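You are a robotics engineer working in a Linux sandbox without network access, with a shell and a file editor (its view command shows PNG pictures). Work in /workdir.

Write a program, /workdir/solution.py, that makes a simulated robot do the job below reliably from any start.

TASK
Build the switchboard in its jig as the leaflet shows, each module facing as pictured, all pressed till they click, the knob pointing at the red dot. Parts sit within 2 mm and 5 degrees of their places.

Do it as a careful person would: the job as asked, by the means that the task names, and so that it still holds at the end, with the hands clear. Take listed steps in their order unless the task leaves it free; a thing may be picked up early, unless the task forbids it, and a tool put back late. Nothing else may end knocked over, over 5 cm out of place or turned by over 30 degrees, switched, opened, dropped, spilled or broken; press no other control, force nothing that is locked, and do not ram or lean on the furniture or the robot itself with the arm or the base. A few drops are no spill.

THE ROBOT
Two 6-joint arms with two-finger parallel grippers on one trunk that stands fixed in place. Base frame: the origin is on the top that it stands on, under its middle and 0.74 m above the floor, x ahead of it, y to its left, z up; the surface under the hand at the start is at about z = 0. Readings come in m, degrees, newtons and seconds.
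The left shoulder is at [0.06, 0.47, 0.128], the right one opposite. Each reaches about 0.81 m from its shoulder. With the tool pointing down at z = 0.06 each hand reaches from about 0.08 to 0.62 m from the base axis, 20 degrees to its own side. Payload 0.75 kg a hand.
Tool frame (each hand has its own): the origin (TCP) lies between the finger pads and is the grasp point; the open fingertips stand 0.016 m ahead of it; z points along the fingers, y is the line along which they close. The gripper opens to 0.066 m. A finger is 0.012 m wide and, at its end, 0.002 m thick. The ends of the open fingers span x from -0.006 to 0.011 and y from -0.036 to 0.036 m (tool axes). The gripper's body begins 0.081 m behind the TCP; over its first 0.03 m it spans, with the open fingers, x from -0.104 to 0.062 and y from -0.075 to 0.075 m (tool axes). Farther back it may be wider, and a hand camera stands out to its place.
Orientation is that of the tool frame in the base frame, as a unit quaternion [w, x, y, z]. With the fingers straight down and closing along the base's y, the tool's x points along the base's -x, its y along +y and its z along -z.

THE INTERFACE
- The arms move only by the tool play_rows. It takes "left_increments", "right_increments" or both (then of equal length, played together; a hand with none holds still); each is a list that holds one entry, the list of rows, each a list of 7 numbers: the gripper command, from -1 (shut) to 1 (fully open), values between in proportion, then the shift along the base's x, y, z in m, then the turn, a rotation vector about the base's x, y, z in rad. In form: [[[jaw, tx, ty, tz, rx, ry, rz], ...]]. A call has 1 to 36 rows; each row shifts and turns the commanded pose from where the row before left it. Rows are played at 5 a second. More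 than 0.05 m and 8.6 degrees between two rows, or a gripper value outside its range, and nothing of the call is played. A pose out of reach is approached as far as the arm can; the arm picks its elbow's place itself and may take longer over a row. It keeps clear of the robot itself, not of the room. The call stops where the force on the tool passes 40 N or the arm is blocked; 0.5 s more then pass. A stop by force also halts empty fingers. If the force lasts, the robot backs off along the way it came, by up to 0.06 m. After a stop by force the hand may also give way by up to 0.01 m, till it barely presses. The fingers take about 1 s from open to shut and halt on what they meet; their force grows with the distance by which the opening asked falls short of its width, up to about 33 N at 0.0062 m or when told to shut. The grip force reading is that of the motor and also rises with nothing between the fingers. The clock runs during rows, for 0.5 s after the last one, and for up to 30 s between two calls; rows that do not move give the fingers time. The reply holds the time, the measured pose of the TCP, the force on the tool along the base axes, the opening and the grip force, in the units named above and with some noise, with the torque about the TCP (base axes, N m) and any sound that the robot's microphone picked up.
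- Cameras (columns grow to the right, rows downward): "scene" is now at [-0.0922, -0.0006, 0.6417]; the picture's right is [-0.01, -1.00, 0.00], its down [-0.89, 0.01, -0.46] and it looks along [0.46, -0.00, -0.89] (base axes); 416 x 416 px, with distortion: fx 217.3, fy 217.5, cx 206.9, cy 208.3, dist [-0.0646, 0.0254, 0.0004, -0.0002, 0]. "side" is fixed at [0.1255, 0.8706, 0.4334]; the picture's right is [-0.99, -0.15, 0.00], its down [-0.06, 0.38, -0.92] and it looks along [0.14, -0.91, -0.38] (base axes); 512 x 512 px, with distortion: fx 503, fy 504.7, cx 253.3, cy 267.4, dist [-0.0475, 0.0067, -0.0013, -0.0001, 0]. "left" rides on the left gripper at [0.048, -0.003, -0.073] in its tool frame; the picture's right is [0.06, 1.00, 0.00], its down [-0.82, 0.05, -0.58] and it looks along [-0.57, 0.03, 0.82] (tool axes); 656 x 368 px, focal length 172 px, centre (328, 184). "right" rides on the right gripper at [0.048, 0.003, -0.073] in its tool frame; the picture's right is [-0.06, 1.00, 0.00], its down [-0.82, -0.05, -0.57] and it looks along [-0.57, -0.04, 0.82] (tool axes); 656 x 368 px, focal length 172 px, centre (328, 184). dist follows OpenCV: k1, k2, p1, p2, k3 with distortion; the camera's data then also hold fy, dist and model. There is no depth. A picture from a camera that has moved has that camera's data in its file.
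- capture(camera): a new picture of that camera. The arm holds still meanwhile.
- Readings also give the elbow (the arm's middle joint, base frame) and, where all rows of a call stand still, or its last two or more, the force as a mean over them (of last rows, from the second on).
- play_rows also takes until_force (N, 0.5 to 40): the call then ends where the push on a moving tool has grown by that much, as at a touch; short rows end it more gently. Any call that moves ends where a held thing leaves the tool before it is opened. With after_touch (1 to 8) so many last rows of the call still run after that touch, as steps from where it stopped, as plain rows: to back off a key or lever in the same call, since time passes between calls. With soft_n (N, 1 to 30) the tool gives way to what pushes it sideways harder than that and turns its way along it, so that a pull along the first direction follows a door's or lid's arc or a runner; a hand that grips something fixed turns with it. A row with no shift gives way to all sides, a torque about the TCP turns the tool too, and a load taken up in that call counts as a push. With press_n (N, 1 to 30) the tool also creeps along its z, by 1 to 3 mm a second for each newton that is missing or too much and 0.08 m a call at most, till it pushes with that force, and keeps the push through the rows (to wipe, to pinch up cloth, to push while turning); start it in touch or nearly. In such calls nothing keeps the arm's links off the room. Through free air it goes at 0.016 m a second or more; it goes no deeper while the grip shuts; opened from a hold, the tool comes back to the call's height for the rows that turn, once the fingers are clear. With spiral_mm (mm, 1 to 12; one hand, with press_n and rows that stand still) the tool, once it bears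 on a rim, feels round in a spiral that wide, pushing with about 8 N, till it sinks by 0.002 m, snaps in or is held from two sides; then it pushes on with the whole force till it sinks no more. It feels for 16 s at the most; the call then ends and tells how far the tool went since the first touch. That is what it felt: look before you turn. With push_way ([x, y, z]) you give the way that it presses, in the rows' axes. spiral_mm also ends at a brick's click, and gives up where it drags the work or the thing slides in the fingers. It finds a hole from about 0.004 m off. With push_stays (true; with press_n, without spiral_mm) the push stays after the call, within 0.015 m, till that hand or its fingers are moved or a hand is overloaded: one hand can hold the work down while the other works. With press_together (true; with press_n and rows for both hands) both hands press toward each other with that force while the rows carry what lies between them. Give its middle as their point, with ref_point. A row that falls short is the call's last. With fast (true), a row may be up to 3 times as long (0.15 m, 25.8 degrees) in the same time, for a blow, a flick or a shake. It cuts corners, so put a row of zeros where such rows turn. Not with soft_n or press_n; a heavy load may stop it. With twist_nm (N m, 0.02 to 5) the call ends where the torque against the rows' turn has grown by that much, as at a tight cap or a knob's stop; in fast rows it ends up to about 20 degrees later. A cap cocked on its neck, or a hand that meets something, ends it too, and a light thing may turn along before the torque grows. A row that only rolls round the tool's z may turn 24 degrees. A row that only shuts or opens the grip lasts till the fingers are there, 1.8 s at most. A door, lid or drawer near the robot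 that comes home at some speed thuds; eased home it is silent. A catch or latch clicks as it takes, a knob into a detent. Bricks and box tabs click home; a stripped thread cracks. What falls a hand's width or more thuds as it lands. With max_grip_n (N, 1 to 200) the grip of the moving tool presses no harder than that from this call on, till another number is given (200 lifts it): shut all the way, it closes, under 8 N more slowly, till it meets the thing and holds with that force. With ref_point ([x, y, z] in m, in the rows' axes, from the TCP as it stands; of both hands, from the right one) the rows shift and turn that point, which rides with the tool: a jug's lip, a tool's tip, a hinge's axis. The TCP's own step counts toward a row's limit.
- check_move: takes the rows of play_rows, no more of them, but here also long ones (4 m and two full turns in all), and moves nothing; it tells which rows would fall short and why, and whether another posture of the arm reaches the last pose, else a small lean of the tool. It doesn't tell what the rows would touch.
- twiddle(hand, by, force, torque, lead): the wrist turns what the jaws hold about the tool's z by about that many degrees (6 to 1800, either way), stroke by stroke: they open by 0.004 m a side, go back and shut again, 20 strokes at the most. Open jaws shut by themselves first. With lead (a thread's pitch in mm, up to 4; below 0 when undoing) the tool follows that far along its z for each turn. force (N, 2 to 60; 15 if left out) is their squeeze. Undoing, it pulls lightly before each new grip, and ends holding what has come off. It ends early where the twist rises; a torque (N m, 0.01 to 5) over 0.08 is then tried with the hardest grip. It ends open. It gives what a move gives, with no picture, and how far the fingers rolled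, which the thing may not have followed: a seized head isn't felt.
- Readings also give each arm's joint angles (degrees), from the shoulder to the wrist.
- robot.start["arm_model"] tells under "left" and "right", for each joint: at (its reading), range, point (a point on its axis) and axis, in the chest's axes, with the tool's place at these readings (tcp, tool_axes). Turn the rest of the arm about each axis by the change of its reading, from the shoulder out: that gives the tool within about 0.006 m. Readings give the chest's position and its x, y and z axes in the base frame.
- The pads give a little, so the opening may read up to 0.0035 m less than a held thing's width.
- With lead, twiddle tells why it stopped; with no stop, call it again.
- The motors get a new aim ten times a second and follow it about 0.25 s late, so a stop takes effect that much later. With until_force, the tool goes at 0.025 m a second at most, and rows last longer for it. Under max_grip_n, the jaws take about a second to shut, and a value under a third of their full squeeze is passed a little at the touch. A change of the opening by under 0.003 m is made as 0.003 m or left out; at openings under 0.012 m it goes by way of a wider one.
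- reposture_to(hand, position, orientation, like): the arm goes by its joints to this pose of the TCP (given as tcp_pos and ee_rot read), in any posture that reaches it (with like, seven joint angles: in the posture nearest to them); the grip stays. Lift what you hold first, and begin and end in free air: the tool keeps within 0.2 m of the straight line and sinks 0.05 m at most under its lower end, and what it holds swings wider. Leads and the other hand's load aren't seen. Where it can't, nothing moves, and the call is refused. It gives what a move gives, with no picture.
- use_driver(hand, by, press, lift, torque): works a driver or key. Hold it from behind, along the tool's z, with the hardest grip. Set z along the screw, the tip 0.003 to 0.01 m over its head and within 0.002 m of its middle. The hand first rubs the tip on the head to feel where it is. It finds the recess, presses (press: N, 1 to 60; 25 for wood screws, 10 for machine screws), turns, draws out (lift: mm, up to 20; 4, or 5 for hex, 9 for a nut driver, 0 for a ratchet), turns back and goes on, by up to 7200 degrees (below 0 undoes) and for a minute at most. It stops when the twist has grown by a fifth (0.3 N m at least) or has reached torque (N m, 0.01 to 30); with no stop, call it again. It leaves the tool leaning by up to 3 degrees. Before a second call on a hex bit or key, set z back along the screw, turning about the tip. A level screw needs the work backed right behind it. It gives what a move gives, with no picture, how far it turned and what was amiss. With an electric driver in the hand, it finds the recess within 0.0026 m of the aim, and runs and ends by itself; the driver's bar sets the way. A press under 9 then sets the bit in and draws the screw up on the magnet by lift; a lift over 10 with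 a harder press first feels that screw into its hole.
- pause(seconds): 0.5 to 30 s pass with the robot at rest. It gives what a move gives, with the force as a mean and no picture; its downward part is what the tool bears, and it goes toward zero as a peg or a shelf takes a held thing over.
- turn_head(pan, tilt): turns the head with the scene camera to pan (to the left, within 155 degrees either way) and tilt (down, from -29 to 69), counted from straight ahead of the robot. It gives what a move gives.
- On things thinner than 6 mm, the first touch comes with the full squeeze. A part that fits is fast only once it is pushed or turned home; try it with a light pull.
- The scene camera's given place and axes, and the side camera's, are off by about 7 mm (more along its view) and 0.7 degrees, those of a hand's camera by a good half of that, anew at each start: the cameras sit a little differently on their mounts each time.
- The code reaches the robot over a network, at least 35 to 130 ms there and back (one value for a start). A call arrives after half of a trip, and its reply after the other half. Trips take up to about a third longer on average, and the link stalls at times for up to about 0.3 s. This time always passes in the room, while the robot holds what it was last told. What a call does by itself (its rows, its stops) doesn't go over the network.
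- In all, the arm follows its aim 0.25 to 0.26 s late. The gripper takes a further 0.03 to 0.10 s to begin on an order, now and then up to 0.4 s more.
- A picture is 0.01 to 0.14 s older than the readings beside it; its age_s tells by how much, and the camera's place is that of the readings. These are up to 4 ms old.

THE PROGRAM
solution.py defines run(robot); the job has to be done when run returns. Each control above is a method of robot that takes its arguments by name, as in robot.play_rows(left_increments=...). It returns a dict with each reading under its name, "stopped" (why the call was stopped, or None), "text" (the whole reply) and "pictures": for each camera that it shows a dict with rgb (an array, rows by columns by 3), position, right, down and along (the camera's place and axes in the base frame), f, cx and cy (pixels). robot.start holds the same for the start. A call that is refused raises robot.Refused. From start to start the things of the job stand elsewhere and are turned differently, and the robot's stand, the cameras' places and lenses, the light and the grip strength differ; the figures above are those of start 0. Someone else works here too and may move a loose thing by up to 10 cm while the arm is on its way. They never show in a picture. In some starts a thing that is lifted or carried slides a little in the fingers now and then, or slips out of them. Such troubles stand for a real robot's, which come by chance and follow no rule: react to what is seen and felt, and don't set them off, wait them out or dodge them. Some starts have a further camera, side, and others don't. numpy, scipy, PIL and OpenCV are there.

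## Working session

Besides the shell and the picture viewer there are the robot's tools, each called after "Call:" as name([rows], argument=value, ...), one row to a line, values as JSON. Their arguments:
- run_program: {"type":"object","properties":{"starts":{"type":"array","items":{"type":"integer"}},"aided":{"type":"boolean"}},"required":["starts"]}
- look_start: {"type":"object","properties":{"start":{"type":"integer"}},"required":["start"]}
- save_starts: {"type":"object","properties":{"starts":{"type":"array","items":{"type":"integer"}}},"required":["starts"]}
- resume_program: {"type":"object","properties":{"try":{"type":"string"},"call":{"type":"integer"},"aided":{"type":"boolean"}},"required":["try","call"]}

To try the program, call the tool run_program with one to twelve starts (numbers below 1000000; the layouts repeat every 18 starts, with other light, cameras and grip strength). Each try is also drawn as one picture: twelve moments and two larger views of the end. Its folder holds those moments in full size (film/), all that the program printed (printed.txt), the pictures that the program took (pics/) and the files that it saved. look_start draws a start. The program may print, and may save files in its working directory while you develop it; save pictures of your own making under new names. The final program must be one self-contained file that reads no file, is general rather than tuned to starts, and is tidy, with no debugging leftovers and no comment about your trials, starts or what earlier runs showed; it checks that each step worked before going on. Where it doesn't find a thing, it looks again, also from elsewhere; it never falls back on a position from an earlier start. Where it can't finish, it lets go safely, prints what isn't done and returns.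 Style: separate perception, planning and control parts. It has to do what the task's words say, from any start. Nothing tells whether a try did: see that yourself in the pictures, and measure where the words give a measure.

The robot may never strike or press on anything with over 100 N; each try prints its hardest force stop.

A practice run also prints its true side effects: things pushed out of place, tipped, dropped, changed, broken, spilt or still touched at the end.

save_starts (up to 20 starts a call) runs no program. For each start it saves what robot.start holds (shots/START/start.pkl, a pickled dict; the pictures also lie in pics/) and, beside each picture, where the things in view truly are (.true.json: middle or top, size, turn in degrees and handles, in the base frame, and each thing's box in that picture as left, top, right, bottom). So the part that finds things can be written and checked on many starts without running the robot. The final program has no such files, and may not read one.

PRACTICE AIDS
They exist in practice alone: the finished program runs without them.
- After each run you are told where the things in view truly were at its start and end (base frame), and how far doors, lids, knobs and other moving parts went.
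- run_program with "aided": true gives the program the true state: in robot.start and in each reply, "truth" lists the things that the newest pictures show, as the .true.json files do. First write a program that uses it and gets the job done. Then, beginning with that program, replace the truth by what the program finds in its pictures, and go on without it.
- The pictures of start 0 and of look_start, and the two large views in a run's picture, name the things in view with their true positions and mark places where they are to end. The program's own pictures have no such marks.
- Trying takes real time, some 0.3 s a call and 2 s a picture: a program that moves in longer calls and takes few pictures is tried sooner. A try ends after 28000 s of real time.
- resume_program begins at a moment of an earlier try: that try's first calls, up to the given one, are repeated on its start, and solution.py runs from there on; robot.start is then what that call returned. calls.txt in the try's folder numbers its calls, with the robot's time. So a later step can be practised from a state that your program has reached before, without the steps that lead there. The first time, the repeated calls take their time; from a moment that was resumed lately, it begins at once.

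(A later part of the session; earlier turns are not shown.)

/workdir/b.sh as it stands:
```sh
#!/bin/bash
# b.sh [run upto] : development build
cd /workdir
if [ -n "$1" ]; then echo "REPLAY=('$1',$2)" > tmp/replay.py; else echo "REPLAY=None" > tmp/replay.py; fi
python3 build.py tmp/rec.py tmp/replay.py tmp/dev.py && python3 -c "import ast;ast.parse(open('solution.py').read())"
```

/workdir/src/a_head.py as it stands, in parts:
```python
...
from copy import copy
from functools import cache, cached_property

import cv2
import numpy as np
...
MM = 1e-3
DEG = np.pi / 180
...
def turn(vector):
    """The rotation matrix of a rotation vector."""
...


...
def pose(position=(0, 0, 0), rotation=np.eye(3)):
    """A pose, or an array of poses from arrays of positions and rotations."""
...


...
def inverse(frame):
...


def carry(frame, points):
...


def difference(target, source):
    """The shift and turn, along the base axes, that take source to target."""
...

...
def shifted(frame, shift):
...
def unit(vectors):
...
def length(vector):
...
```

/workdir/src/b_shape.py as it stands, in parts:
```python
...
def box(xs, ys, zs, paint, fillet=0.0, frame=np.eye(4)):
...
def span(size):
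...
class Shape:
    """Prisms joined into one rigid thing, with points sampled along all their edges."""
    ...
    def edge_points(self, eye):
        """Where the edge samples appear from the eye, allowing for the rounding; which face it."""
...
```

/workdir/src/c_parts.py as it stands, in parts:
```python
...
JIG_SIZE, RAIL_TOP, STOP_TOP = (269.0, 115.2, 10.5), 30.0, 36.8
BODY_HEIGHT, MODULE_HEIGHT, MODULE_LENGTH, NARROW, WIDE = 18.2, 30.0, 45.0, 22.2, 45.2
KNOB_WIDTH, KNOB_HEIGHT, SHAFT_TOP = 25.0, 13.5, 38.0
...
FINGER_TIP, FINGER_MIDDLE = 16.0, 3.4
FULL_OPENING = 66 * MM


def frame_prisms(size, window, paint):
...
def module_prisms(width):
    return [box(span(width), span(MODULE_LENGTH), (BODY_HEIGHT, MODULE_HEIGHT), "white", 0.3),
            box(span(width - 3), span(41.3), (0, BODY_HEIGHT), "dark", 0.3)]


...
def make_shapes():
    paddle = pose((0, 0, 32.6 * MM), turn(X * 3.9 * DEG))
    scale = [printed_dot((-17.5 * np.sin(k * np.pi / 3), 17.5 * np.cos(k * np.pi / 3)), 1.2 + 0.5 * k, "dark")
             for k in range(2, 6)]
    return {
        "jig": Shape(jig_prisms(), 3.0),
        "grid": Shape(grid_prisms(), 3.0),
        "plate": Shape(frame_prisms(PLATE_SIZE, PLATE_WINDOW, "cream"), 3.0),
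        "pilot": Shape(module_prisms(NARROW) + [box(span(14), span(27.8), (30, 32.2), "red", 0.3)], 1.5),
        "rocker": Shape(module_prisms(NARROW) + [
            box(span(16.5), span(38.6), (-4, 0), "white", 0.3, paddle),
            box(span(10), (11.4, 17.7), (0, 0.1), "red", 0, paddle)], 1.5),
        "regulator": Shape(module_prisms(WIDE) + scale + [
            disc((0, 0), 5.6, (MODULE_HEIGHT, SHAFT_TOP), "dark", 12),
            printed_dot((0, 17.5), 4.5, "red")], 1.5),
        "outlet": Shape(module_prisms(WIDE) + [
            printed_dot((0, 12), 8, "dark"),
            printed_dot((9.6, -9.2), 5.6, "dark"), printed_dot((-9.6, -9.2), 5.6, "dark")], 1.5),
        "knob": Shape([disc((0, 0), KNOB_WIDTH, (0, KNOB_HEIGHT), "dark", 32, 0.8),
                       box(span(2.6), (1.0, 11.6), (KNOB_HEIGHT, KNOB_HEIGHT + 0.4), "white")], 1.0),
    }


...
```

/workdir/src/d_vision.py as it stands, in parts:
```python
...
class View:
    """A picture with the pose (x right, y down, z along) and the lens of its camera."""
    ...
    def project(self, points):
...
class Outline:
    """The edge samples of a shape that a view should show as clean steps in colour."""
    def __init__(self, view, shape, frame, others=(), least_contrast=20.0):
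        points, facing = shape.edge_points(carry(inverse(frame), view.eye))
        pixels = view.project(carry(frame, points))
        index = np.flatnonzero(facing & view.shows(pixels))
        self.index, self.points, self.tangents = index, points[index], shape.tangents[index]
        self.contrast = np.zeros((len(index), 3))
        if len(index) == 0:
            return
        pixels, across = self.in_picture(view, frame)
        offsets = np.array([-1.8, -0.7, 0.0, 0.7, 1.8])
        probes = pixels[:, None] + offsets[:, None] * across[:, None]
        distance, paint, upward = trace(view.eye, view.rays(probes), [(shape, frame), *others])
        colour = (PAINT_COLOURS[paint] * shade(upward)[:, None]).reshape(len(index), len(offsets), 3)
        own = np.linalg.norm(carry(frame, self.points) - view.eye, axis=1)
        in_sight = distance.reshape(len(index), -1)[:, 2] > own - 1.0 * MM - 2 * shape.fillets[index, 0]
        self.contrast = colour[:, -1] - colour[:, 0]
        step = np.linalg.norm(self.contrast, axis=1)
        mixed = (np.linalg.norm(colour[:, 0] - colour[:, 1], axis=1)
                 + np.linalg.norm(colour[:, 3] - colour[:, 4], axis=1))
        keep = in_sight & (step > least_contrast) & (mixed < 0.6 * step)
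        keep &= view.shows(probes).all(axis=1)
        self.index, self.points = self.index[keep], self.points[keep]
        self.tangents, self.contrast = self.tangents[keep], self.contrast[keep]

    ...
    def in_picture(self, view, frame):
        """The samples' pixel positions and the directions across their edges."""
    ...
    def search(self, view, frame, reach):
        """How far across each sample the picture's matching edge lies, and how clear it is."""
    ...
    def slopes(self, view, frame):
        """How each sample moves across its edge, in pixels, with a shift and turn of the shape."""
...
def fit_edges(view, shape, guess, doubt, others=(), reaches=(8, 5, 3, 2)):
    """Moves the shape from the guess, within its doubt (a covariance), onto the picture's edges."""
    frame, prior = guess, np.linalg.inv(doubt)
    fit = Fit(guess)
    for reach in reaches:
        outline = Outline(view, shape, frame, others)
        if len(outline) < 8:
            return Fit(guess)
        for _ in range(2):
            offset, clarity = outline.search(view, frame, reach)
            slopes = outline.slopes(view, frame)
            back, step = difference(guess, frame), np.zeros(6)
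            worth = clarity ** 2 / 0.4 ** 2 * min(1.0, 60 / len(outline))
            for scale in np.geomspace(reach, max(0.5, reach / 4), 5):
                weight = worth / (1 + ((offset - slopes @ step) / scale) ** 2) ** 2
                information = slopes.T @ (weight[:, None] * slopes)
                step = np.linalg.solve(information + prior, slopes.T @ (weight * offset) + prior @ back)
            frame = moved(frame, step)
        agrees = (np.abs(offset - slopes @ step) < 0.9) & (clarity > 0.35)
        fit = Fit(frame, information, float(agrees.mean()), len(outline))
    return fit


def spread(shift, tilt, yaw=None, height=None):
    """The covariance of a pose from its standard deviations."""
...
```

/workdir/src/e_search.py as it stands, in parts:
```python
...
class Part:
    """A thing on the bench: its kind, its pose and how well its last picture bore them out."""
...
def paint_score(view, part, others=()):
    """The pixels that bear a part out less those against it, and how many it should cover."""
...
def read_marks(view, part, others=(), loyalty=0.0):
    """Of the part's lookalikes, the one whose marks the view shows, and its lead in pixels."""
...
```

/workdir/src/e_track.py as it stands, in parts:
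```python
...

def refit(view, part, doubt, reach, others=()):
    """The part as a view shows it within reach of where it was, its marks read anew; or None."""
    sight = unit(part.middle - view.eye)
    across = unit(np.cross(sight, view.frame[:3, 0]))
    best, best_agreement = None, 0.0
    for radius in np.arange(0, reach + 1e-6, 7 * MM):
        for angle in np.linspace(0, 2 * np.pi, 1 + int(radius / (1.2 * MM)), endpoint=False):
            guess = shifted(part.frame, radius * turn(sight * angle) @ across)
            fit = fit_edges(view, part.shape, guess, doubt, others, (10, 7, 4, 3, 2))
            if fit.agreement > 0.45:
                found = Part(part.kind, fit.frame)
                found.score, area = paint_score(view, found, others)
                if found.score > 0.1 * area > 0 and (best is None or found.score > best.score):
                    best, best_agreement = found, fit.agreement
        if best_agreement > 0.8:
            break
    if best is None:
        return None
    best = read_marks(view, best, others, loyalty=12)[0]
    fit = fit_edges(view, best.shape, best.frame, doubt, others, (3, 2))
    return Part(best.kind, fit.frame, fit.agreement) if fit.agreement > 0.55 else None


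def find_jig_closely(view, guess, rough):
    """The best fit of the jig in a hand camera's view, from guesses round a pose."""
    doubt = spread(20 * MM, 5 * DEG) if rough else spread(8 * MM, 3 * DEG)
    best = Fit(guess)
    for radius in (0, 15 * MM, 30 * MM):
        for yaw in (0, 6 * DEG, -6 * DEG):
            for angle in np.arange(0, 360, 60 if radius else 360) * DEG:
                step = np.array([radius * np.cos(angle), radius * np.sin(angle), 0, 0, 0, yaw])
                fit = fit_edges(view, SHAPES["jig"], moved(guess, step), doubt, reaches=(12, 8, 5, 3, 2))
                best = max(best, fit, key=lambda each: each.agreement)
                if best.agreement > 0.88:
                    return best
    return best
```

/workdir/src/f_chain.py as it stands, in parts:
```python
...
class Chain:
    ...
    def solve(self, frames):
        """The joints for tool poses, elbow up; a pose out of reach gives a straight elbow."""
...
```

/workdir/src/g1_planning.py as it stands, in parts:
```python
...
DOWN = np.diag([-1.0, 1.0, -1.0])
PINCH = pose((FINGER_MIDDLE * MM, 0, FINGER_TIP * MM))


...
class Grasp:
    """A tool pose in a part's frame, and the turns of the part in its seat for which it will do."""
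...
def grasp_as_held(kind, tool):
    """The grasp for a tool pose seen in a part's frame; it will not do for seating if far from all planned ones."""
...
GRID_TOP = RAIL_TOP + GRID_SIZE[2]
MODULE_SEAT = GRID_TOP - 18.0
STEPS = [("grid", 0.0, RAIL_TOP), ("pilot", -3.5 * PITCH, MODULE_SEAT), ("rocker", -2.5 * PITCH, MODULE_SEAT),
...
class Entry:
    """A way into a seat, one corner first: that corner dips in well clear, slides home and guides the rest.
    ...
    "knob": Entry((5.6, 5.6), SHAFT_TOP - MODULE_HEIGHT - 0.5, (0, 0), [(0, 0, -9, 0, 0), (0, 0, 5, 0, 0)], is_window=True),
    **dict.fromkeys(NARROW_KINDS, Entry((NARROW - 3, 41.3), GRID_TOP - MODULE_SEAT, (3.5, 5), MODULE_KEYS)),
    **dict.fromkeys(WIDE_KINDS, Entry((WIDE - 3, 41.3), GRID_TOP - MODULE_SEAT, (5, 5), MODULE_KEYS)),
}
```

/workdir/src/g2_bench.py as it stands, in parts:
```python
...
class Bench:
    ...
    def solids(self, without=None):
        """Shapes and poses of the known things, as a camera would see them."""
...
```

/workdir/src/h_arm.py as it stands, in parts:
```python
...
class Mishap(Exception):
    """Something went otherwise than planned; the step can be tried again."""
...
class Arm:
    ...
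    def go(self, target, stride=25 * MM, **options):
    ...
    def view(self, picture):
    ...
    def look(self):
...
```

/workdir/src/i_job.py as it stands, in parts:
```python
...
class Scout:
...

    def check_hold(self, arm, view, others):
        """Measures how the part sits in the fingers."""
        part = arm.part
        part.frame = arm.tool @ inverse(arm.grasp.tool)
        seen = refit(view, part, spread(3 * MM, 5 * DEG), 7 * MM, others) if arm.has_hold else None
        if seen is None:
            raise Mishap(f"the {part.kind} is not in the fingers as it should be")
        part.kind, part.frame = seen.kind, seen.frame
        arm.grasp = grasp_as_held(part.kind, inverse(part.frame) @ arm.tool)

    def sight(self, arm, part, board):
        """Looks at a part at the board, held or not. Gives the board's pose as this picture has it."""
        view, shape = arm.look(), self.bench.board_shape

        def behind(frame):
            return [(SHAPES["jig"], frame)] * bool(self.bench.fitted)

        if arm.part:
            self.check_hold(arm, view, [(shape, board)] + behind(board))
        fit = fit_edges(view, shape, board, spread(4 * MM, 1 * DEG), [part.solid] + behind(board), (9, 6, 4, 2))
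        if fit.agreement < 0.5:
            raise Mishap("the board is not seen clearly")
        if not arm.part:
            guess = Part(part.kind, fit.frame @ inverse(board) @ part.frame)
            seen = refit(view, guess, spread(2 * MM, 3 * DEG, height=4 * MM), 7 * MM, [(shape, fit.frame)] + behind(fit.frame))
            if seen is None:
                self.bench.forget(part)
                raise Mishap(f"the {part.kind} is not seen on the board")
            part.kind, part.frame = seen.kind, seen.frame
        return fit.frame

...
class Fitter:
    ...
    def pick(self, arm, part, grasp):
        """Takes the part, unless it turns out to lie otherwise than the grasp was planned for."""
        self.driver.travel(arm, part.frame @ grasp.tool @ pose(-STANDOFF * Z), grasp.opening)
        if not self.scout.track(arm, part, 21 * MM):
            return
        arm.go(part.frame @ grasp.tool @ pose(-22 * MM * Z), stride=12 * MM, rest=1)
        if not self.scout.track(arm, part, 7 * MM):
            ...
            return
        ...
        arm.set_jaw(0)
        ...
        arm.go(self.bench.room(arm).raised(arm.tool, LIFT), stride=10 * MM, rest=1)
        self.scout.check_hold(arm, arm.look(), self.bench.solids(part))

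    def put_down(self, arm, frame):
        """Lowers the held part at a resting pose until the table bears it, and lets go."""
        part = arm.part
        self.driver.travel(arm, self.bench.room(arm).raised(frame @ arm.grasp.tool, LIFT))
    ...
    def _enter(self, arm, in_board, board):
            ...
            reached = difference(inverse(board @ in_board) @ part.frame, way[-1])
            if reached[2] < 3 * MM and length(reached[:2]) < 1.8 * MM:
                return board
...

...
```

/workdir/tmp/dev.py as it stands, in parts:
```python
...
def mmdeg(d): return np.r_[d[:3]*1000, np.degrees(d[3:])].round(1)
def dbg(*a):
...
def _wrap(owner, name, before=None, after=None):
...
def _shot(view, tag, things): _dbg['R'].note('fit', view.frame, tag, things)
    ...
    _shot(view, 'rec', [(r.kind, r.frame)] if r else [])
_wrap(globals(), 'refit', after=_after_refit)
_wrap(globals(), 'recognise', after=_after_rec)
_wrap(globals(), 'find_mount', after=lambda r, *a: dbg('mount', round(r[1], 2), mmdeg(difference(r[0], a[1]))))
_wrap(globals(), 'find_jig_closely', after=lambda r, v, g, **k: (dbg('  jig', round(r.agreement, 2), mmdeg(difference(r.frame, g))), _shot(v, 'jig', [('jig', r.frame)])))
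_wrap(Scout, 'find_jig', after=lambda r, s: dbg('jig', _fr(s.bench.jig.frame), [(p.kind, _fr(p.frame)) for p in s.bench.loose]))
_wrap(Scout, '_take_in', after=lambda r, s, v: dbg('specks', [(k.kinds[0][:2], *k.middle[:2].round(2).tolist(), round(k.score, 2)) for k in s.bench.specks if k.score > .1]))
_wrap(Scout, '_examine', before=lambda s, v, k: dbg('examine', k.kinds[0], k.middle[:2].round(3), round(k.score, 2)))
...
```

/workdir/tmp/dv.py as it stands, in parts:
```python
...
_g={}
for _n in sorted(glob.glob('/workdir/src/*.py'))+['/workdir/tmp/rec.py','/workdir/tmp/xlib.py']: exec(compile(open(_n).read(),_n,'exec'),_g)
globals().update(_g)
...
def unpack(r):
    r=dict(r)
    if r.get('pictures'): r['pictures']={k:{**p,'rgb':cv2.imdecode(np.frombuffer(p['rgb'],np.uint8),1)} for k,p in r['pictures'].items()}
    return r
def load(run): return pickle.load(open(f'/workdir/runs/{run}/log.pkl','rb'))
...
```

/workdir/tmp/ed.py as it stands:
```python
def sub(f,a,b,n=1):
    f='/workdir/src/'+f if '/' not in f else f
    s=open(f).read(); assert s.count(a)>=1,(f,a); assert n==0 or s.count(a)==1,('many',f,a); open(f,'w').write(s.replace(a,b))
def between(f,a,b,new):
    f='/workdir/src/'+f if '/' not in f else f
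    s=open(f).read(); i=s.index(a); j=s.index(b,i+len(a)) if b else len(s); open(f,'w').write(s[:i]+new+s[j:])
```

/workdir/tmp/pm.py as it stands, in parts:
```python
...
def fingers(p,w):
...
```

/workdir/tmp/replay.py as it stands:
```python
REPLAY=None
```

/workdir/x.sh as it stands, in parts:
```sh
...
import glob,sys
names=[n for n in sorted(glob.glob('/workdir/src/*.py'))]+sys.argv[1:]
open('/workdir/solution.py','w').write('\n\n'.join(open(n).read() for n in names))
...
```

View /workdir/tmp/a.png

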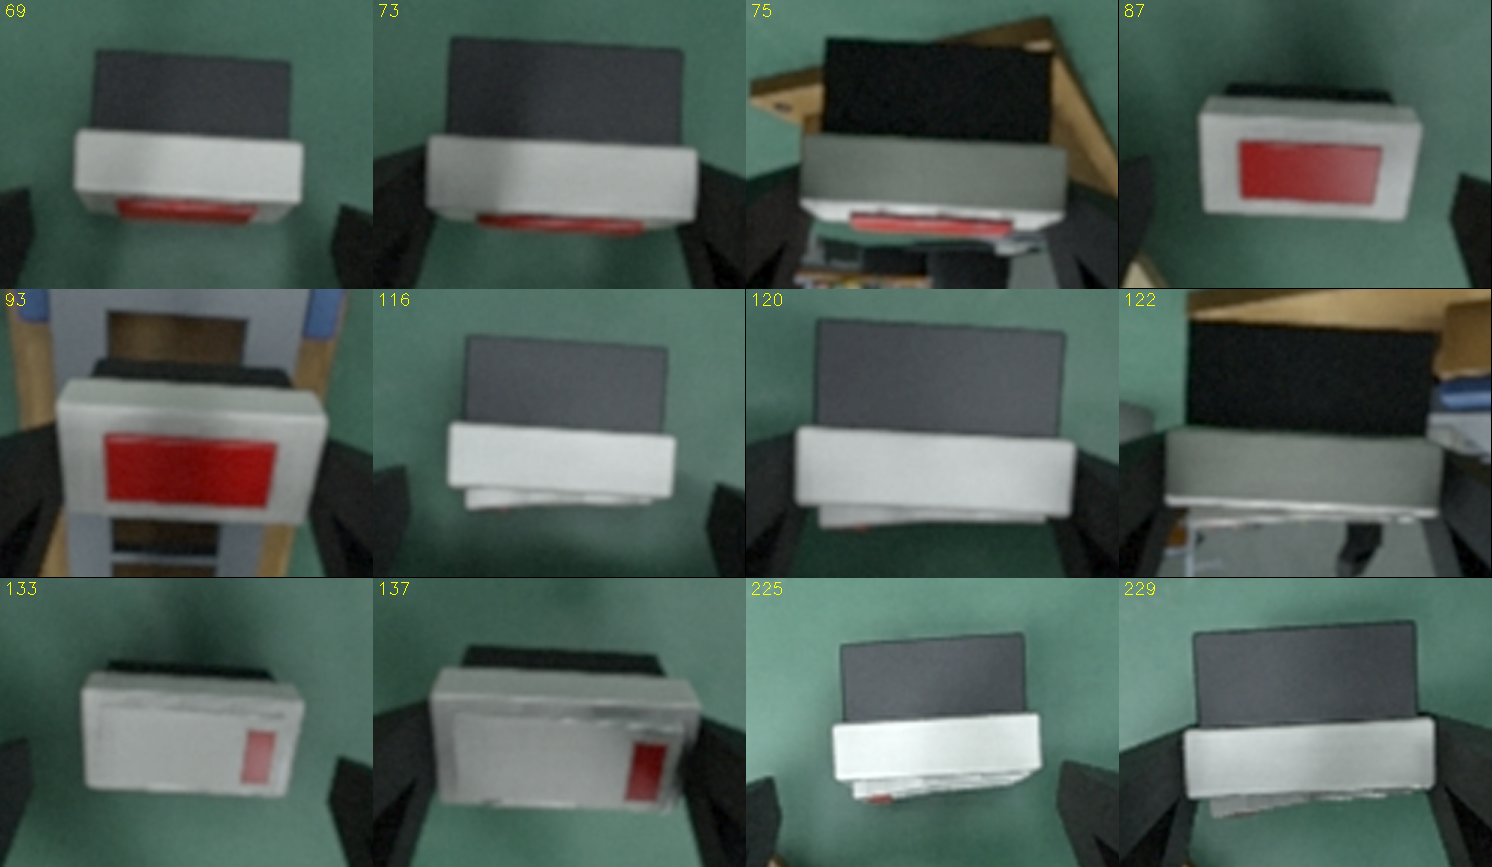

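```bash
cd /workdir && python3 - <<'EOF'
import json
for t in json.load(open('/workdir/shots/0/pics/000_scene.true.json'))['things']: print({k:v for k,v in t.items() if k not in('box',)})
EOF
cat > tmp/shp.py <<'EOF'
# shape refinement from logged close-ups
import sys; sys.path.insert(0,'/workdir/tmp')
from dv import *
def gather(runs,kinds,maxd=0.14):
    out=[]
    for run in runs:
        n=-1; last=None
        for e in load(run):
            if e[0]!='note':
                n+=1
                if e[0]=='capture': last=e
            elif e[2][0]=='fit' and e[2][2]=='refit' and e[2][3][0][0] in kinds:
                k,f=e[2][3][0]; pic=list(unpack(last[2])['pictures'].values())[0]; v=View(pic,e[2][1])
                extra=e[2][4] if len(e[2])>4 else None
                if length(f[:3,3]-v.eye)<maxd: out.append([run,n,k,v,f,extra])
    return out
def optimise(data,build,p,free,its=4,prior=0.7):
    p=dict(p); p0=dict(p)
    for it in range(its):
        S=build(p); dS=[]
        for k in free: q=dict(p); q[k]+=1e-3; dS.append(build(q))
        H=np.eye(len(free))/prior**2; g=np.array([p0[k]-p[k] for k in free])/prior**2; ag=[]
        for d in data:
            run,n,k,v,f,oth=d; fit=fit_edges(v,S[k],f,spread(3*MM,3*DEG),oth or (),(3,2,2)); d[4]=f=fit.frame; ag.append(fit.agreement)
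            o=Outline(v,S[k],f,oth or ())
            if len(o)<20: continue
            off,cl=o.search(v,f,2); J=o.slopes(v,f); px,ac=o.in_picture(v,f); eye=carry(inverse(f),v.eye)
            P=np.array([np.sum((v.project(carry(f,s[k].edge_points(eye)[0][o.index]))-px)*ac,1)/1e-3 if len(s[k].points)==len(S[k].points) else 0*off for s in dS]).T
            w=cl**2/.4**2*min(1,60/len(o))/(1+(off/.7)**2)**2
            A=J.T@(w[:,None]*J)+np.linalg.inv(spread(3*MM,3*DEG)); B=J.T@(w[:,None]*P); C=P.T@(w[:,None]*P)
            H+=C-B.T@np.linalg.solve(A,B); g+=P.T@(w*off)-B.T@np.linalg.solve(A,J.T@(w*off))
        st=np.linalg.solve(H,g)
        for k,s in zip(free,st): p[k]+=s
        print(it,round(np.mean(ag),3),{k:round(p[k],2) for k in free})
    print('sd',dict(zip(free,np.sqrt(np.diag(np.linalg.inv(H))).round(2).tolist())))
    return p
EOF
cat > tmp/s1.py <<'EOF'
from shp import *
def build(p):
    def mod(w): return [box(span(w),span(p['L']),(p['bh'],p['H']),'white',p['f']),box(span(w-p['dw']),span(p['bl']),(0,p['bh']),'dark',p['bf'])]
    pad=pose((0,0,p['pz']*MM),turn(X*p['pa']*DEG))
    return {'pilot':Shape(mod(p['W'])+[box(span(p['lw']),span(p['ll']),(p['H'],p['H']+p['lh']),'red',p['lf'])],1.5),
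      'rocker':Shape(mod(p['W'])+[box(span(p['pw']),span(p['pl']),(-4,0),'white',.3,pad),box(span(p['mw']),(p['m0'],p['m1']),(0,.1),'red',0,pad)],1.5)}
p=dict(L=45,W=22.2,H=30,bh=18.2,f=.8,dw=3,bl=41.3,bf=.3,pz=32.6,pa=3.9,lw=14,ll=27.8,lh=2.2,lf=.3,pw=16.5,pl=38.6,mw=10,m0=11.4,m1=17.7)
D=gather(['018_start1','018_start3','012_start0','012_start1'],('pilot','rocker'))
bad={75,122,143}|set(range(151,219))
D=[d for d in D if not(d[0]=='018_start1' and d[1] in bad) and not (d[0]=='012_start1' and d[1]>78)]
print(len(D))
optimise(D,build,p,[k for k in p if k not in('L',)],5)
EOF
cd tmp && python3 s1.py
```

```text
{'name': 'module grid', 'centre': [0.228, 0.243, 0.005], 'size': [0.208, 0.074, 0.01], 'yaw': 94.0, 'tilt': 0, 'foot_top_z': [0.0, 0.01]}
{'name': 'pilot light', 'centre': [0.222, -0.102, 0.011], 'size': [0.022, 0.045, 0.032], 'yaw': -67.0, 'tilt': 85, 'foot_top_z': [-0.002, 0.023]}
{'name': 'rocker switch', 'centre': [0.31, -0.195, 0.011], 'size': [0.022, 0.045, 0.034], 'yaw': -166.0, 'tilt': 85, 'foot_top_z': [-0.002, 0.023]}
{'name': 'rocker switch', 'centre': [0.371, -0.369, 0.011], 'size': [0.022, 0.045, 0.034], 'yaw': -105.0, 'tilt': 85, 'foot_top_z': [-0.002, 0.023]}
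{'name': 'rocker switch', 'centre': [0.471, -0.175, 0.011], 'size': [0.022, 0.045, 0.034], 'yaw': -147.0, 'tilt': 85, 'foot_top_z': [-0.002, 0.023]}
{'name': 'fan regulator', 'centre': [0.13, -0.191, 0.019], 'size': [0.045, 0.045, 0.038], 'yaw': 57.0, 'tilt': 0, 'foot_top_z': [0.0, 0.038]}
{'name': 'outlet module', 'centre': [0.192, -0.292, 0.015], 'size': [0.045, 0.045, 0.03], 'yaw': 153.0, 'tilt': 0, 'foot_top_z': [0.0, 0.03]}
{'name': 'regulator knob', 'centre': [0.404, -0.283, 0.007], 'size': [0.025, 0.025, 0.014], 'yaw': -153.0, 'tilt': 0, 'foot_top_z': [0.0, 0.014]}
{'name': 'face plate', 'centre': [0.48, 0.301, 0.005], 'size': [0.218, 0.086, 0.009], 'yaw': -120.0, 'tilt': 0, 'foot_top_z': [0.0, 0.009]}
{'name': 'switchboard leaflet', 'centre': [0.633, -0.078, 0.133], 'size': [0.42, 0.193, 0.265], 'yaw': -95.0, 'tilt': 0, 'foot_top_z': [0.0, 0.265]}
28
0 0.793 {'W': np.float64(22.15), 'H': np.float64(29.99), 'bh': np.float64(18.16), 'f': np.float64(0.43), 'dw': np.float64(2.98), 'bl': np.float64(41.14), 'bf': np.float64(0.48), 'pz': np.float64(32.52), 'pa': np.float64(4.04), 'lw': np.float64(13.54), 'll': np.float64(28.46), 'lh': np.float64(2.02), 'lf': np.float64(0.16), 'pw': np.float64(16.74), 'pl': np.float64(38.38), 'mw': np.float64(10.08), 'm0': np.float64(11.38), 'm1': np.float64(17.35)}
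1 0.849 {'W': np.float64(22.15), 'H': np.float64(30.06), 'bh': np.float64(18.18), 'f': np.float64(0.33), 'dw': np.float64(2.78), 'bl': np.float64(41.15), 'bf': np.float64(0.83), 'pz': np.float64(32.53), 'pa': np.float64(4.11), 'lw': np.float64(13.24), 'll': np.float64(28.87), 'lh': np.float64(1.96), 'lf': np.float64(0.14), 'pw': np.float64(16.86), 'pl': np.float64(38.25), 'mw': np.float64(10.11), 'm0': np.float64(11.4), 'm1': np.float64(17.05)}
2 0.876 {'W': np.float64(22.15), 'H': np.float64(30.04), 'bh': np.float64(18.15), 'f': np.float64(0.27), 'dw': np.float64(2.64), 'bl': np.float64(41.1), 'bf': np.float64(0.98), 'pz': np.float64(32.5), 'pa': np.float64(4.12), 'lw': np.float64(12.98), 'll': np.float64(29.06), 'lh': np.float64(1.97), 'lf': np.float64(0.05), 'pw': np.float64(16.97), 'pl': np.float64(38.21), 'mw': np.float64(10.14), 'm0': np.float64(11.41), 'm1': np.float64(16.94)}
3 0.885 {'W': np.float64(22.15), 'H': np.float64(29.98), 'bh': np.float64(18.09), 'f': np.float64(0.24), 'dw': np.float64(2.55), 'bl': np.float64(41.03), 'bf': np.float64(1.01), 'pz': np.float64(32.46), 'pa': np.float64(4.1), 'lw': np.float64(12.87), 'll': np.float64(29.15), 'lh': np.float64(2.01), 'lf': np.float64(0.08), 'pw': np.float64(17.08), 'pl': np.float64(38.19), 'mw': np.float64(10.17), 'm0': np.float64(11.41), 'm1': np.float64(16.91)}
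4 0.892 {'W': np.float64(22.17), 'H': np.float64(29.94), 'bh': np.float64(18.03), 'f': np.float64(0.27), 'dw': np.float64(2.54), 'bl': np.float64(40.97), 'bf': np.float64(1.0), 'pz': np.float64(32.42), 'pa': np.float64(4.14), 'lw': np.float64(12.83), 'll': np.float64(29.17), 'lh': np.float64(2.03), 'lf': np.float64(0.13), 'pw': np.float64(17.16), 'pl': np.float64(38.21), 'mw': np.float64(10.2), 'm0': np.float64(11.38), 'm1': np.float64(16.88)}
sd {'W': 0.09, 'H': 0.1, 'bh': 0.11, 'f': 0.15, 'dw': 0.22, 'bl': 0.14, 'bf': 0.16, 'pz': 0.11, 'pa': 0.26, 'lw': 0.25, 'll': 0.19, 'lh': 0.11, 'lf': 0.32, 'pw': 0.21, 'pl': 0.28, 'mw': 0.24, 'm0': 0.1, 'm1': 0.13}
```

```bash
cd /workdir && awk '/SEATED/{f=1} f' runs/018_start3/dbg.txt | cut -c1-170 | head -40; grep -n "PICK\|PUT\|SEAT" runs/018_start3/dbg.txt | head -8; python3 tmp/ov.py 018_start3 95-112 4 60
```

```text
#88 145s SEATED
#88 145s PICK right pilot (0.135,-0.302,0.007) left side y-178 lean 4 w32
#90 151s    refit pilot -> pilot 0.95 [-0.5  0.5  0.1 -0.7 -0.1  0.5]
#92 153s    refit pilot -> pilot 0.87 [-0.1 -0.8  0.7  0.8  0.9 -0.3]
#94 156s   jaw 0 -> 30.9
#96 158s    refit pilot -> None
#96 158s !!! MISHAP <run_path>.Mishap: the pilot is not in the fingers as it should be ['_persist', '_fit', '_move', 'pick', 'check_hold']
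#97 160s PUT right pilot (0.162,-0.314,0.010) left side y60
#99 166s    refit pilot -> pilot 0.91 [ 0.3 -0.   0.6  1.   1.1  0.2]
#104 172s   let go (0.161,-0.313,0.008) left side y60 [-4.1 -4.1 19.6]
#106 173s   jaw 48 -> 47.8
#107 175s PICK right pilot (0.161,-0.313,0.008) left side y60 lean 32 w45
#109 179s    refit pilot -> pilot 0.84 [-2.  -0.6 -0.1  0.5 -0.5  0.2]
#111 181s    refit pilot -> pilot 0.85 [ 0.1 -0.1  0.4  0.5 -0.3 -0.2]
#113 184s   jaw 0 -> 43.8
#115 186s    refit pilot -> pilot 0.76 [ 0.1 -0.2  2.3  0.4 -0.7  0.2]
#115 186s PUT right pilot (0.260,-0.270,0.000) upright y120
#117 191s    refit pilot -> None
#117 191s !!! MISHAP <run_path>.Mishap: the pilot is not in the fingers as it should be ['_persist', '_fit', '_move', 'put_down', 'check_hold']
#118 193s PUT right pilot (0.260,-0.270,0.000) upright y120
#120 194s    refit pilot -> None
#120 194s !!! MISHAP <run_path>.Mishap: the pilot is not in the fingers as it should be ['_persist', '_fit', '_move', 'put_down', 'check_hold']
#121 196s PUT right pilot (0.260,-0.270,0.000) upright y120
#123 198s    refit pilot -> None
#123 198s !!! MISHAP <run_path>.Mishap: the pilot is not in the fingers as it should be ['_persist', '_fit', '_move', 'put_down', 'check_hold']
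#124 200s PUT right pilot (0.260,-0.270,0.000) upright y120
#126 202s    refit pilot -> None
#126 202s !!! MISHAP <run_path>.Mishap: the pilot is not in the fingers as it should be ['_persist', '_fit', '_move', 'put_down', 'check_hold']
#127 203s PUT right pilot (0.260,-0.270,0.000) upright y120
#129 205s    refit pilot -> None
#129 205s !!! MISHAP <run_path>.Mishap: the pilot is not in the fingers as it should be ['_persist', '_fit', '_move', 'put_down', 'check_hold']
#130 207s PUT right pilot (0.260,-0.270,0.000) upright y120
#132 209s    refit pilot -> None
#132 209s !!! MISHAP <run_path>.Mishap: the pilot is not in the fingers as it should be ['_persist', '_fit', '_move', 'put_down', 'check_hold']
#133 210s PUT right pilot (0.260,-0.270,0.000) upright y120
#135 212s    refit pilot -> None
#135 212s !!! MISHAP <run_path>.Mishap: the pilot is not in the fingers as it should be ['_persist', '_fit', '_move', 'put_down', 'check_hold']
#136 214s PUT right pilot (0.216,-0.292,0.010) left side y-30
#138 220s    refit pilot -> pilot 0.84 [-0.2  0.3 -0.1  1.3 -0.1 -0.4]
#143 225s   let go (0.218,-0.291,0.009) left side y-30 [ 2.  -2.5 12.7]
31:#45 77s PICK left grid (0.197,0.290,0.000) upright y115 lean 15 w26
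33:#48 86s PICK left grid (0.199,0.290,-0.000) upright y-65 lean 15 w26
38:#56 99s PUT left grid (0.200,-0.030,0.000) upright y-90
42:#66 111s PICK right grid (0.201,-0.032,-0.001) upright y-90 lean 0 w26
47:#75 126s SEAT right grid
59:#88 145s SEATED
60:#88 145s PICK right pilot (0.135,-0.302,0.007) left side y-178 lean 4 w32
66:#97 160s PUT right pilot (0.162,-0.314,0.010) left side y60
```

View /workdir/tmp/a.png

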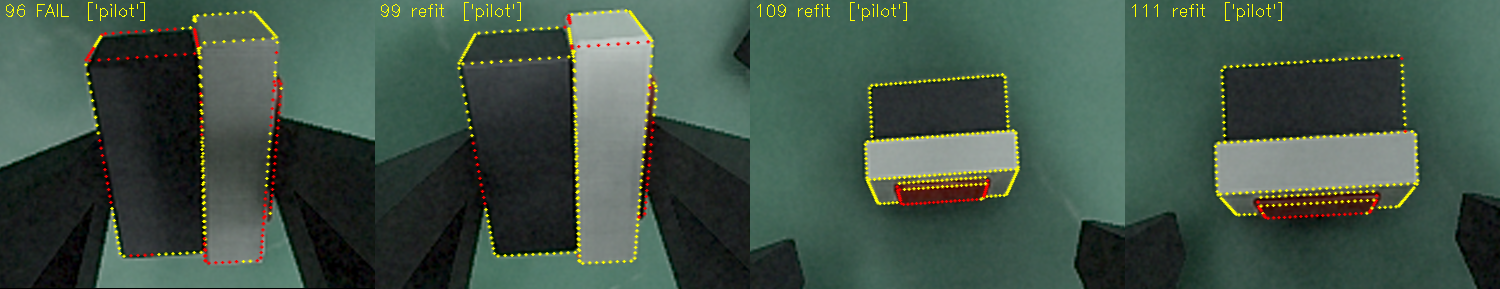

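```bash
cd /workdir && python3 - <<'EOF'
import sys; sys.path.insert(0,'/workdir/tmp')
from ed import *
sub('c_parts.py','BODY_HEIGHT, MODULE_HEIGHT, MODULE_LENGTH, NARROW, WIDE = 18.2, 30.0, 45.0, 22.2, 45.2','MODULE_HEIGHT, MODULE_LENGTH, NARROW, WIDE = 30.0, 45.0, 22.2, 45.2\nBODY_HEIGHT, BODY_LENGTH, CAP_OVERHANG = 18.0, 41.0, 1.3')
sub('c_parts.py','box(span(width - 3), span(41.3), (0, BODY_HEIGHT), "dark", 0.3)]','box(span(width - 2 * CAP_OVERHANG), span(BODY_LENGTH), (0, BODY_HEIGHT), "dark", 0.9)]')
sub('c_parts.py','pose((0, 0, 32.6 * MM), turn(X * 3.9 * DEG))','pose((0, 0, 32.4 * MM), turn(X * 4.1 * DEG))')
sub('c_parts.py','box(span(14), span(27.8), (30, 32.2), "red", 0.3)','box(span(12.8), span(29.2), (30, 32.0), "red")')
sub('c_parts.py','box(span(16.5), span(38.6), (-4, 0), "white", 0.3, paddle)','box(span(17.1), span(38.2), (-4, 0), "white", 0.3, paddle)')
sub('c_parts.py','box(span(10), (11.4, 17.7), (0, 0.1), "red", 0, paddle)','box(span(10.2), (11.4, 16.9), (0, 0.1), "red", 0, paddle)')
sub('g1_planning.py','Entry((NARROW - 3, 41.3), GRID_TOP','Entry((NARROW - 2 * CAP_OVERHANG, BODY_LENGTH), GRID_TOP')
sub('g1_planning.py','Entry((WIDE - 3, 41.3), GRID_TOP','Entry((WIDE - 2 * CAP_OVERHANG, BODY_LENGTH), GRID_TOP')
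sub('g1_planning.py','MODULE_SEAT = GRID_TOP - 18.0','MODULE_SEAT = GRID_TOP - BODY_HEIGHT')
sub('d_vision.py','''        self.contrast = np.zeros((len(index), 3))
''','''        self.contrast, self.certainty = np.zeros((len(index), 3)), np.zeros(len(index))
''')
sub('d_vision.py','''        self.index, self.points = self.index[keep], self.points[keep]
''','''        paint = paint.reshape(len(index), -1)
        self.certainty = (np.minimum(step / 80, 1) * np.where(paint[:, 0] == paint[:, -1], 0.3, 1))[keep]
        self.index, self.points = self.index[keep], self.points[keep]
''')
sub('d_vision.py','float(agrees.mean())','float(np.average(agrees, weights=outline.certainty))')
between('e_track.py','def refit(','def find_jig_closely','''def refit(view, part, doubt, reach, others=()):
    """The part as a view shows it within reach of where it was, its marks read anew; or None."""
    sight = unit(part.middle - view.eye)
    across = unit(np.cross(sight, view.frame[:3, 0]))
    best = Part(part.kind, part.frame, 0.6)
    for radius in np.arange(0, reach + 1e-6, 7 * MM):
        for angle in np.linspace(0, 2 * np.pi, 1 + int(radius / (1.2 * MM)), endpoint=False):
            guess = shifted(part.frame, radius * turn(sight * angle) @ across)
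            for reaches in ((4, 3, 2), (10, 7, 4, 3, 2))[radius > 0:]:
                fit = fit_edges(view, part.shape, guess, doubt, others, reaches)
                if fit.agreement > 0.45:
                    votes, area = paint_score(view, Part(part.kind, fit.frame), others)
                    found = Part(part.kind, fit.frame, fit.agreement + 0.4 * votes / max(area, 1))
                    best = max(best, found, key=lambda each: each.score)
        if best.score > 0.95:
            break
    if best.frame is part.frame:
        return None
    best = read_marks(view, best, others, loyalty=12)[0]
    fit = fit_edges(view, best.shape, best.frame, doubt, others, (3, 2))
    return Part(best.kind, fit.frame, fit.agreement) if fit.agreement > 0.6 else None


def refit_held(view, part, tool, looseness, others=()):
    """The part as a view shows it in the fingers, between which it can only slide and swing; or None."""
    pinch = tool @ PINCH
    rotation, lever = pinch[:3, :3], np.cross(part.frame[:3, 3] - pinch[:3, 3], np.eye(3))
    effect = np.block([[rotation, lever @ rotation], [np.zeros((3, 3)), rotation]])
    doubt = effect @ np.diag(np.square(looseness * np.array([MM, 0.5 * MM, MM, 0.7 * DEG, 1.5 * DEG, 0.7 * DEG]))) @ effect.T
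    best = fit_edges(view, part.shape, part.frame, doubt, others, (5, 3, 2))
    in_pinch, handicap = inverse(pinch) @ part.frame, 0.08
    slides = sorted(product((0, -4, 4, -8, 8), (0, -4, 4, 8, 12), (0, -10, 10, -20, 20)), key=length)
    for x, z, swing in slides:
        if best.agreement > 0.8:
            break
        guess = pinch @ pose((x * MM, 0, z * MM), turn(Y * swing * DEG)) @ in_pinch
        fit = fit_edges(view, part.shape, guess, 9 * doubt, others, (7, 4, 2))
        if fit.agreement > best.agreement + handicap:
            best, handicap = fit, 0.0
    return Part(part.kind, best.frame, best.agreement) if best.agreement > 0.55 else None


''')
sub('a_head.py','from functools import cache, cached_property\n','from functools import cache, cached_property\nfrom itertools import product\n')
sub('g1_planning.py','PINCH = pose((FINGER_MIDDLE * MM, 0, FINGER_TIP * MM))\n','')
sub('c_parts.py','FULL_OPENING = 66 * MM\n','FULL_OPENING = 66 * MM\nPINCH = pose((FINGER_MIDDLE * MM, 0, FINGER_TIP * MM))\n')
between('i_job.py','    def check_hold(','    def sight(','''    def check_hold(self, arm, view, others, looseness=1.0):
        """Measures how the part sits in the fingers."""
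        part = arm.part
        part.frame = arm.tool @ inverse(arm.grasp.tool)
        seen = refit_held(view, part, arm.tool, looseness, others) if arm.has_hold else None
        if seen is None:
            arm.grasp = Grasp(arm.grasp.tool, arm.grasp.width, arm.grasp.opening, ())
            raise Mishap(f"the {part.kind} is not in the fingers as it should be")
        part.frame = seen.frame
        arm.grasp = grasp_as_held(part.kind, inverse(part.frame) @ arm.tool)

''')
sub('i_job.py','''        self.scout.check_hold(arm, arm.look(), self.bench.solids(part))

    def put_down''','''        self.scout.check_hold(arm, arm.look(), self.bench.solids(part), looseness=2.5)

    def put_down''')
sub('i_job.py','''        self.scout.check_hold(arm, arm.look(), self.bench.solids(part))
        arm.go(shifted(frame @ arm.grasp.tool, 7 * MM * Z), stride=7 * MM)
        start = arm.tool
        for drop in np.arange(3, 22, 3) * MM:
''','''        if not arm.has_hold:
            raise Mishap(f"the {part.kind} has left the fingers")
        arm.go(shifted(frame @ arm.grasp.tool, 10 * MM * Z), stride=7 * MM)
        start = arm.tool
        for drop in np.arange(3, 28, 3) * MM:
''')
sub('i_job.py','if reached[2] < 3 * MM and length(reached[:2]) < 1.8 * MM:','if reached[2] < 3 * MM and length(reached[:2]) < 3.5 * MM:')
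sub('/workdir/tmp/dev.py','''_wrap(globals(), 'refit', after=_after_refit)''','''_wrap(globals(), 'refit', after=_after_refit)
def _after_held(r, view, part, tool, *a, **k):
    pinch = tool @ PINCH
    dbg('   held', part.kind, '->', None if r is None else f'{r.score:.2f} slip {mmdeg(difference(inverse(pinch) @ r.frame @ inverse(part.frame) @ pinch, np.eye(4)))}')
    _shot(view, 'refit' if r else 'FAIL', [((r or part).kind, (r or part).frame)])
_wrap(globals(), 'refit_held', after=_after_held)''')
EOF
./b.sh
```

```text
(no output)
```

Call:
run_program(starts=[1,3])

```text
start 1: the program crashed; ended at 86 s after 46 calls; force stops 0; side effects: none; picture: runs/019_start1/film.png
truly, at the start (base frame, m): module grid middle [0.196, 0.241, 0.005], turned 167.0 degrees; pilot light middle [0.445, -0.025, 0.011], turned -74.0 degrees; rocker switch middle [0.175, -0.074, 0.011], turned -167.0 degrees; rocker switch middle [0.185, -0.318, 0.011], turned -54.0 degrees; rocker switch middle [0.344, -0.167, 0.011], turned -36.0 degrees; fan regulator middle [0.272, -0.401, 0.019], turned 167.0 degrees; outlet module middle [0.329, -0.26, 0.015], turned -13.0 degrees; regulator knob middle [0.413, -0.182, 0.007], turned 56.0 degrees; face plate middle [0.437, 0.157, 0.005], turned 84.0 degrees; switchboard leaflet middle [0.62, 0.029, 0.133], turned -86.0 degrees
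truly, at the end (base frame, m): module grid middle [0.196, 0.241, 0.005], turned 167.0 degrees; pilot light middle [0.445, -0.025, 0.011], turned -74.0 degrees; rocker switch middle [0.175, -0.074, 0.011], turned -167.0 degrees; rocker switch middle [0.185, -0.318, 0.011], turned -54.0 degrees; rocker switch middle [0.344, -0.167, 0.011], turned -36.0 degrees; fan regulator middle [0.272, -0.401, 0.019], turned 167.0 degrees; outlet module middle [0.329, -0.26, 0.015], turned -13.0 degrees; regulator knob middle [0.413, -0.182, 0.007], turned 56.0 degrees; face plate middle [0.437, 0.157, 0.005], turned 84.0 degrees
Traceback (most recent call last):
  File "solution.py", line 2023, in run
    try: _plain_run(R)
         ~~~~~~~~~~^^^
  File "solution.py", line 1929, in run
    job.build()
    ~~~~~~~~~^^
  File "solution.py", line 1862, in build
    self._persist(self._fit, kind, self.bench.jig.frame @ pose((x * MM, 0, z * MM)))
    ~~~~~~~~~~~~~^^^^^^^^^^^^^^^^^^^^^^^^^^^^^^^^^^^^^^^^^^^^^^^^^^^^^^^^^^^^^^^^^^^
  File "solution.py", line 1876, in _persist
    return action(*arguments)
  File "solution.py", line 1887, in _fit
    self._move(kind, seat)
    ~~~~~~~~~~^^^^^^^^^^^^
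  File "solution.py", line 1907, in _move
    self.fitter.pick(choice[0], part, choice[1])
    ~~~~~~~~~~~~~~~~^^^^^^^^^^^^^^^^^^^^^^^^^^^^
  File "solution.py", line 1985, in new
    r = old(*a, **k)
  File "solution.py", line 1733, in pick
    if not self.scout.track(arm, part, 21 * MM):
           ~~~~~~~~~~~~~~~~^^^^^^^^^^^^^^^^^^^^
  File "solution.py", line 1601, in track
    seen = refit(arm.look(), Part(part.kind, settled(part.frame)), doubt, reach, self.bench.solids(part))
  File "solution.py", line 1985, in new
    r = old(*a, **k)
  File "solution.py", line 784, in refit
    for reaches in ((4, 3, 2), (10, 7, 4, 3, 2))[radius > 0:]:
                   ~~~~~~~~~~~~~~~~~~~~~~~~~~~~~^^^^^^^^^^^^^
TypeError: slice indices must be integers or None or have an __index__ method

start 3: the program crashed; ended at 88 s after 48 calls; force stops 0; side effects: none; picture: runs/019_start3/film.png
truly, at the start (base frame, m): module grid middle [0.2, 0.296, 0.005], turned -65.0 degrees; pilot light middle [0.122, -0.296, 0.011], turned 2.0 degrees; rocker switch middle [0.366, -0.257, 0.011], turned -89.0 degrees; rocker switch middle [0.217, -0.415, 0.011], turned 94.0 degrees; rocker switch middle [0.211, -0.216, 0.011], turned -56.0 degrees; fan regulator middle [0.392, -0.529, 0.019], turned -63.0 degrees; outlet module middle [0.44, -0.306, 0.015], turned -18.0 degrees; regulator knob middle [0.43, -0.187, 0.007], turned 59.0 degrees; face plate middle [0.55, 0.262, 0.005], turned 4.0 degrees; switchboard leaflet middle [0.623, -0.145, 0.133], turned -95.0 degrees
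truly, at the end (base frame, m): module grid middle [0.2, 0.296, 0.005], turned -65.0 degrees; pilot light middle [0.122, -0.296, 0.011], turned 2.0 degrees; rocker switch middle [0.366, -0.257, 0.011], turned -89.0 degrees; rocker switch middle [0.217, -0.415, 0.011], turned 94.0 degrees; rocker switch middle [0.211, -0.216, 0.011], turned -56.0 degrees; fan regulator middle [0.392, -0.529, 0.019], turned -63.0 degrees; outlet module middle [0.44, -0.306, 0.015], turned -18.0 degrees; regulator knob middle [0.43, -0.187, 0.007], turned 59.0 degrees; face plate middle [0.55, 0.262, 0.005], turned 4.0 degrees
Traceback (most recent call last):
  File "solution.py", line 2023, in run
    try: _plain_run(R)
         ~~~~~~~~~~^^^
  File "solution.py", line 1929, in run
    job.build()
    ~~~~~~~~~^^
  File "solution.py", line 1862, in build
    self._persist(self._fit, kind, self.bench.jig.frame @ pose((x * MM, 0, z * MM)))
    ~~~~~~~~~~~~~^^^^^^^^^^^^^^^^^^^^^^^^^^^^^^^^^^^^^^^^^^^^^^^^^^^^^^^^^^^^^^^^^^^
  File "solution.py", line 1876, in _persist
    return action(*arguments)
  File "solution.py", line 1887, in _fit
    self._move(kind, seat)
    ~~~~~~~~~~^^^^^^^^^^^^
  File "solution.py", line 1907, in _move
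    self.fitter.pick(choice[0], part, choice[1])
    ~~~~~~~~~~~~~~~~^^^^^^^^^^^^^^^^^^^^^^^^^^^^
  File "solution.py", line 1985, in new
    r = old(*a, **k)
  File "solution.py", line 1733, in pick
    if not self.scout.track(arm, part, 21 * MM):
           ~~~~~~~~~~~~~~~~^^^^^^^^^^^^^^^^^^^^
  File "solution.py", line 1601, in track
    seen = refit(arm.look(), Part(part.kind, settled(part.frame)), doubt, reach, self.bench.solids(part))
  File "solution.py", line 1985, in new
    r = old(*a, **k)
  File "solution.py", line 784, in refit
    for reaches in ((4, 3, 2), (10, 7, 4, 3, 2))[radius > 0:]:
                   ~~~~~~~~~~~~~~~~~~~~~~~~~~~~~^^^^^^^^^^^^^
TypeError: slice indices must be integers or None or have an __index__ method
```

```bash
cd /workdir && python3 - <<'EOF'
import sys; sys.path.insert(0,'/workdir/tmp')
from ed import *
sub('e_track.py','''            for reaches in ((4, 3, 2), (10, 7, 4, 3, 2))[radius > 0:]:
''','''            for reaches in [(10, 7, 4, 3, 2)] if radius else [(4, 3, 2), (10, 7, 4, 3, 2)]:
''')
EOF
cat > tmp/off.py <<'EOF'
# off.py RUN : runs the current sources against a logged run as far as the calls match; log in tmp/off.txt
import sys,glob,os
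os.chdir('/workdir/tmp')
g={'REPLAY':(sys.argv[1],10**6),'DBG':'/workdir/tmp/off.txt'}
for n in sorted(glob.glob('/workdir/src/*.py'))+['/workdir/tmp/rec.py','/workdir/tmp/dev.py']: exec(compile(open(n).read(),n,'exec'),g)
class End(BaseException): pass
class Fake:
    class Refused(Exception): pass
    def __getattr__(s,n):
        def f(**k): raise End(n)
        return f
try: g['run'](Fake())
except (End,AssertionError) as e: print('ended',repr(e))
EOF
python3 tmp/off.py 018_start1; tail -n +40 tmp/off.txt | head -50 | cut -c1-150; ./b.sh
```

```text
ended AssertionError(('replay differs', 105, 'capture', 'play_rows'))
#56 99s    held grid -> 0.69 slip [-0.  -0.  -0.  -0.  -0.1 -0. ]
#56 99s    sight board [ 0.2  0.1  0.2 -0.3  0.   0.1] part in board [-0.3 -2.1 56.2 -6.2  2.2 -0.3]
#59 108s    held grid -> 0.67 slip [ 0.1 -0.  -0.   0.  -0.1 -0. ]
#59 108s    sight board [-0.   0.2 -0.1  0.3  0.1 -0.1] part in board [ 0.4  0.3 30.4 -0.1 -0.4 -0. ]
#61 110s   pushed [-0.6  0.  -0.3  0.1  0.  -0. ] [-1.8  2.2  5.3] clicks 0
#61 110s   let go (0.302,0.025,0.029) upright y-90 [-1.8  2.2  5.3]
#63 113s   jaw 35 -> 35.2
#65 114s    refit grid -> grid 0.64 [-0.2  0.1 -0.4  0.3  0.1  0.3]
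#65 114s    sight board [-0.3 -0.1 -0.1 -0.   0.2 -0. ] part in board [-0.1 -0.2 29.6 -0.1  0.3  0.3]
#65 114s SEATED
#65 114s PICK left pilot (0.465,-0.038,0.009) right side y-74 lean 32 w45
#67 119s    refit pilot -> pilot 0.92 [-0.2  1.2  0.1 -0.8 -0.4  0.2]
#69 121s    refit pilot -> pilot 0.90 [-0.1  0.4 -0.3 -0.7 -0.2 -0. ]
#71 124s   jaw 0 -> 43.8
#73 126s    held pilot -> 0.96 slip [-0.7  0.  -0.1  0.   0.4 -0.3]
#73 126s PUT left pilot (0.350,0.210,0.000) upright y60
#74 134s Traceback (most recent call last):
  File "/workdir/tmp/dev.py", line 52, in run
    try: _plain_run(R)
         ~~~~~~~~~~^^^
  File "/workdir/src/i_job.py", line 422, in run
    job.build()
    ~~~~~~~~~^^
  File "/workdir/src/i_job.py", line 355, in build
    self._persist(self._fit, kind, self.bench.jig.frame @ pose((x * MM, 0, z * MM)))
    ~~~~~~~~~~~~~^^^^^^^^^^^^^^^^^^^^^^^^^^^^^^^^^^^^^^^^^^^^^^^^^^^^^^^^^^^^^^^^^^^
  File "/workdir/src/i_job.py", line 369, in _persist
    return action(*arguments)
  File "/workdir/src/i_job.py", line 380, in _fit
    self._move(kind, seat)
    ~~~~~~~~~~^^^^^^^^^^^^
  File "/workdir/src/i_job.py", line 394, in _move
    return self.fitter.put_down(arm, target)
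           ~~~~~~~~~~~~~~~~~~~~^^^^^^^^^^^^^
  File "/workdir/tmp/dev.py", line 14, in new
    r = old(*a, **k)
  File "/workdir/src/i_job.py", line 247, in put_down
    arm.go(shifted(frame @ arm.grasp.tool, 10 * MM * Z), stride=7 * MM)
    ~~~~~~^^^^^^^^^^^^^^^^^^^^^^^^^^^^^^^^^^^^^^^^^^^^^^^^^^^^^^^^^^^^^
  File "/workdir/src/h_arm.py", line 108, in go
    self.follow(straight_path(self.tool, target, stride), **options)
    ~~~~~~~~~~~^^^^^^^^^^^^^^^^^^^^^^^^^^^^^^^^^^^^^^^^^^^^^^^^^^^^^
  File "/workdir/src/h_arm.py", line 105, in follow
    self.follow_joints(self.model.joints(np.array(path)), **options)
    ~~~~~~~~~~~~~~~~~~^^^^^^^^^^^^^^^^^^^^^^^^^^^^^^^^^^^^^^^^^^^^^^
  File "/workdir/src/h_arm.py", line 97, in follow_joints
    self._send(aims, rest, **options)
    ~~~~~~~~~~^^^^^^^^^^^^^^^^^^^^^^^
  File "/workdir/src/h_arm.py", line 79, in _send
    reply = self.robot.play_rows(**{self.side + "_increments": [rows[first:first + MOST_ROWS]]}, **options)
```

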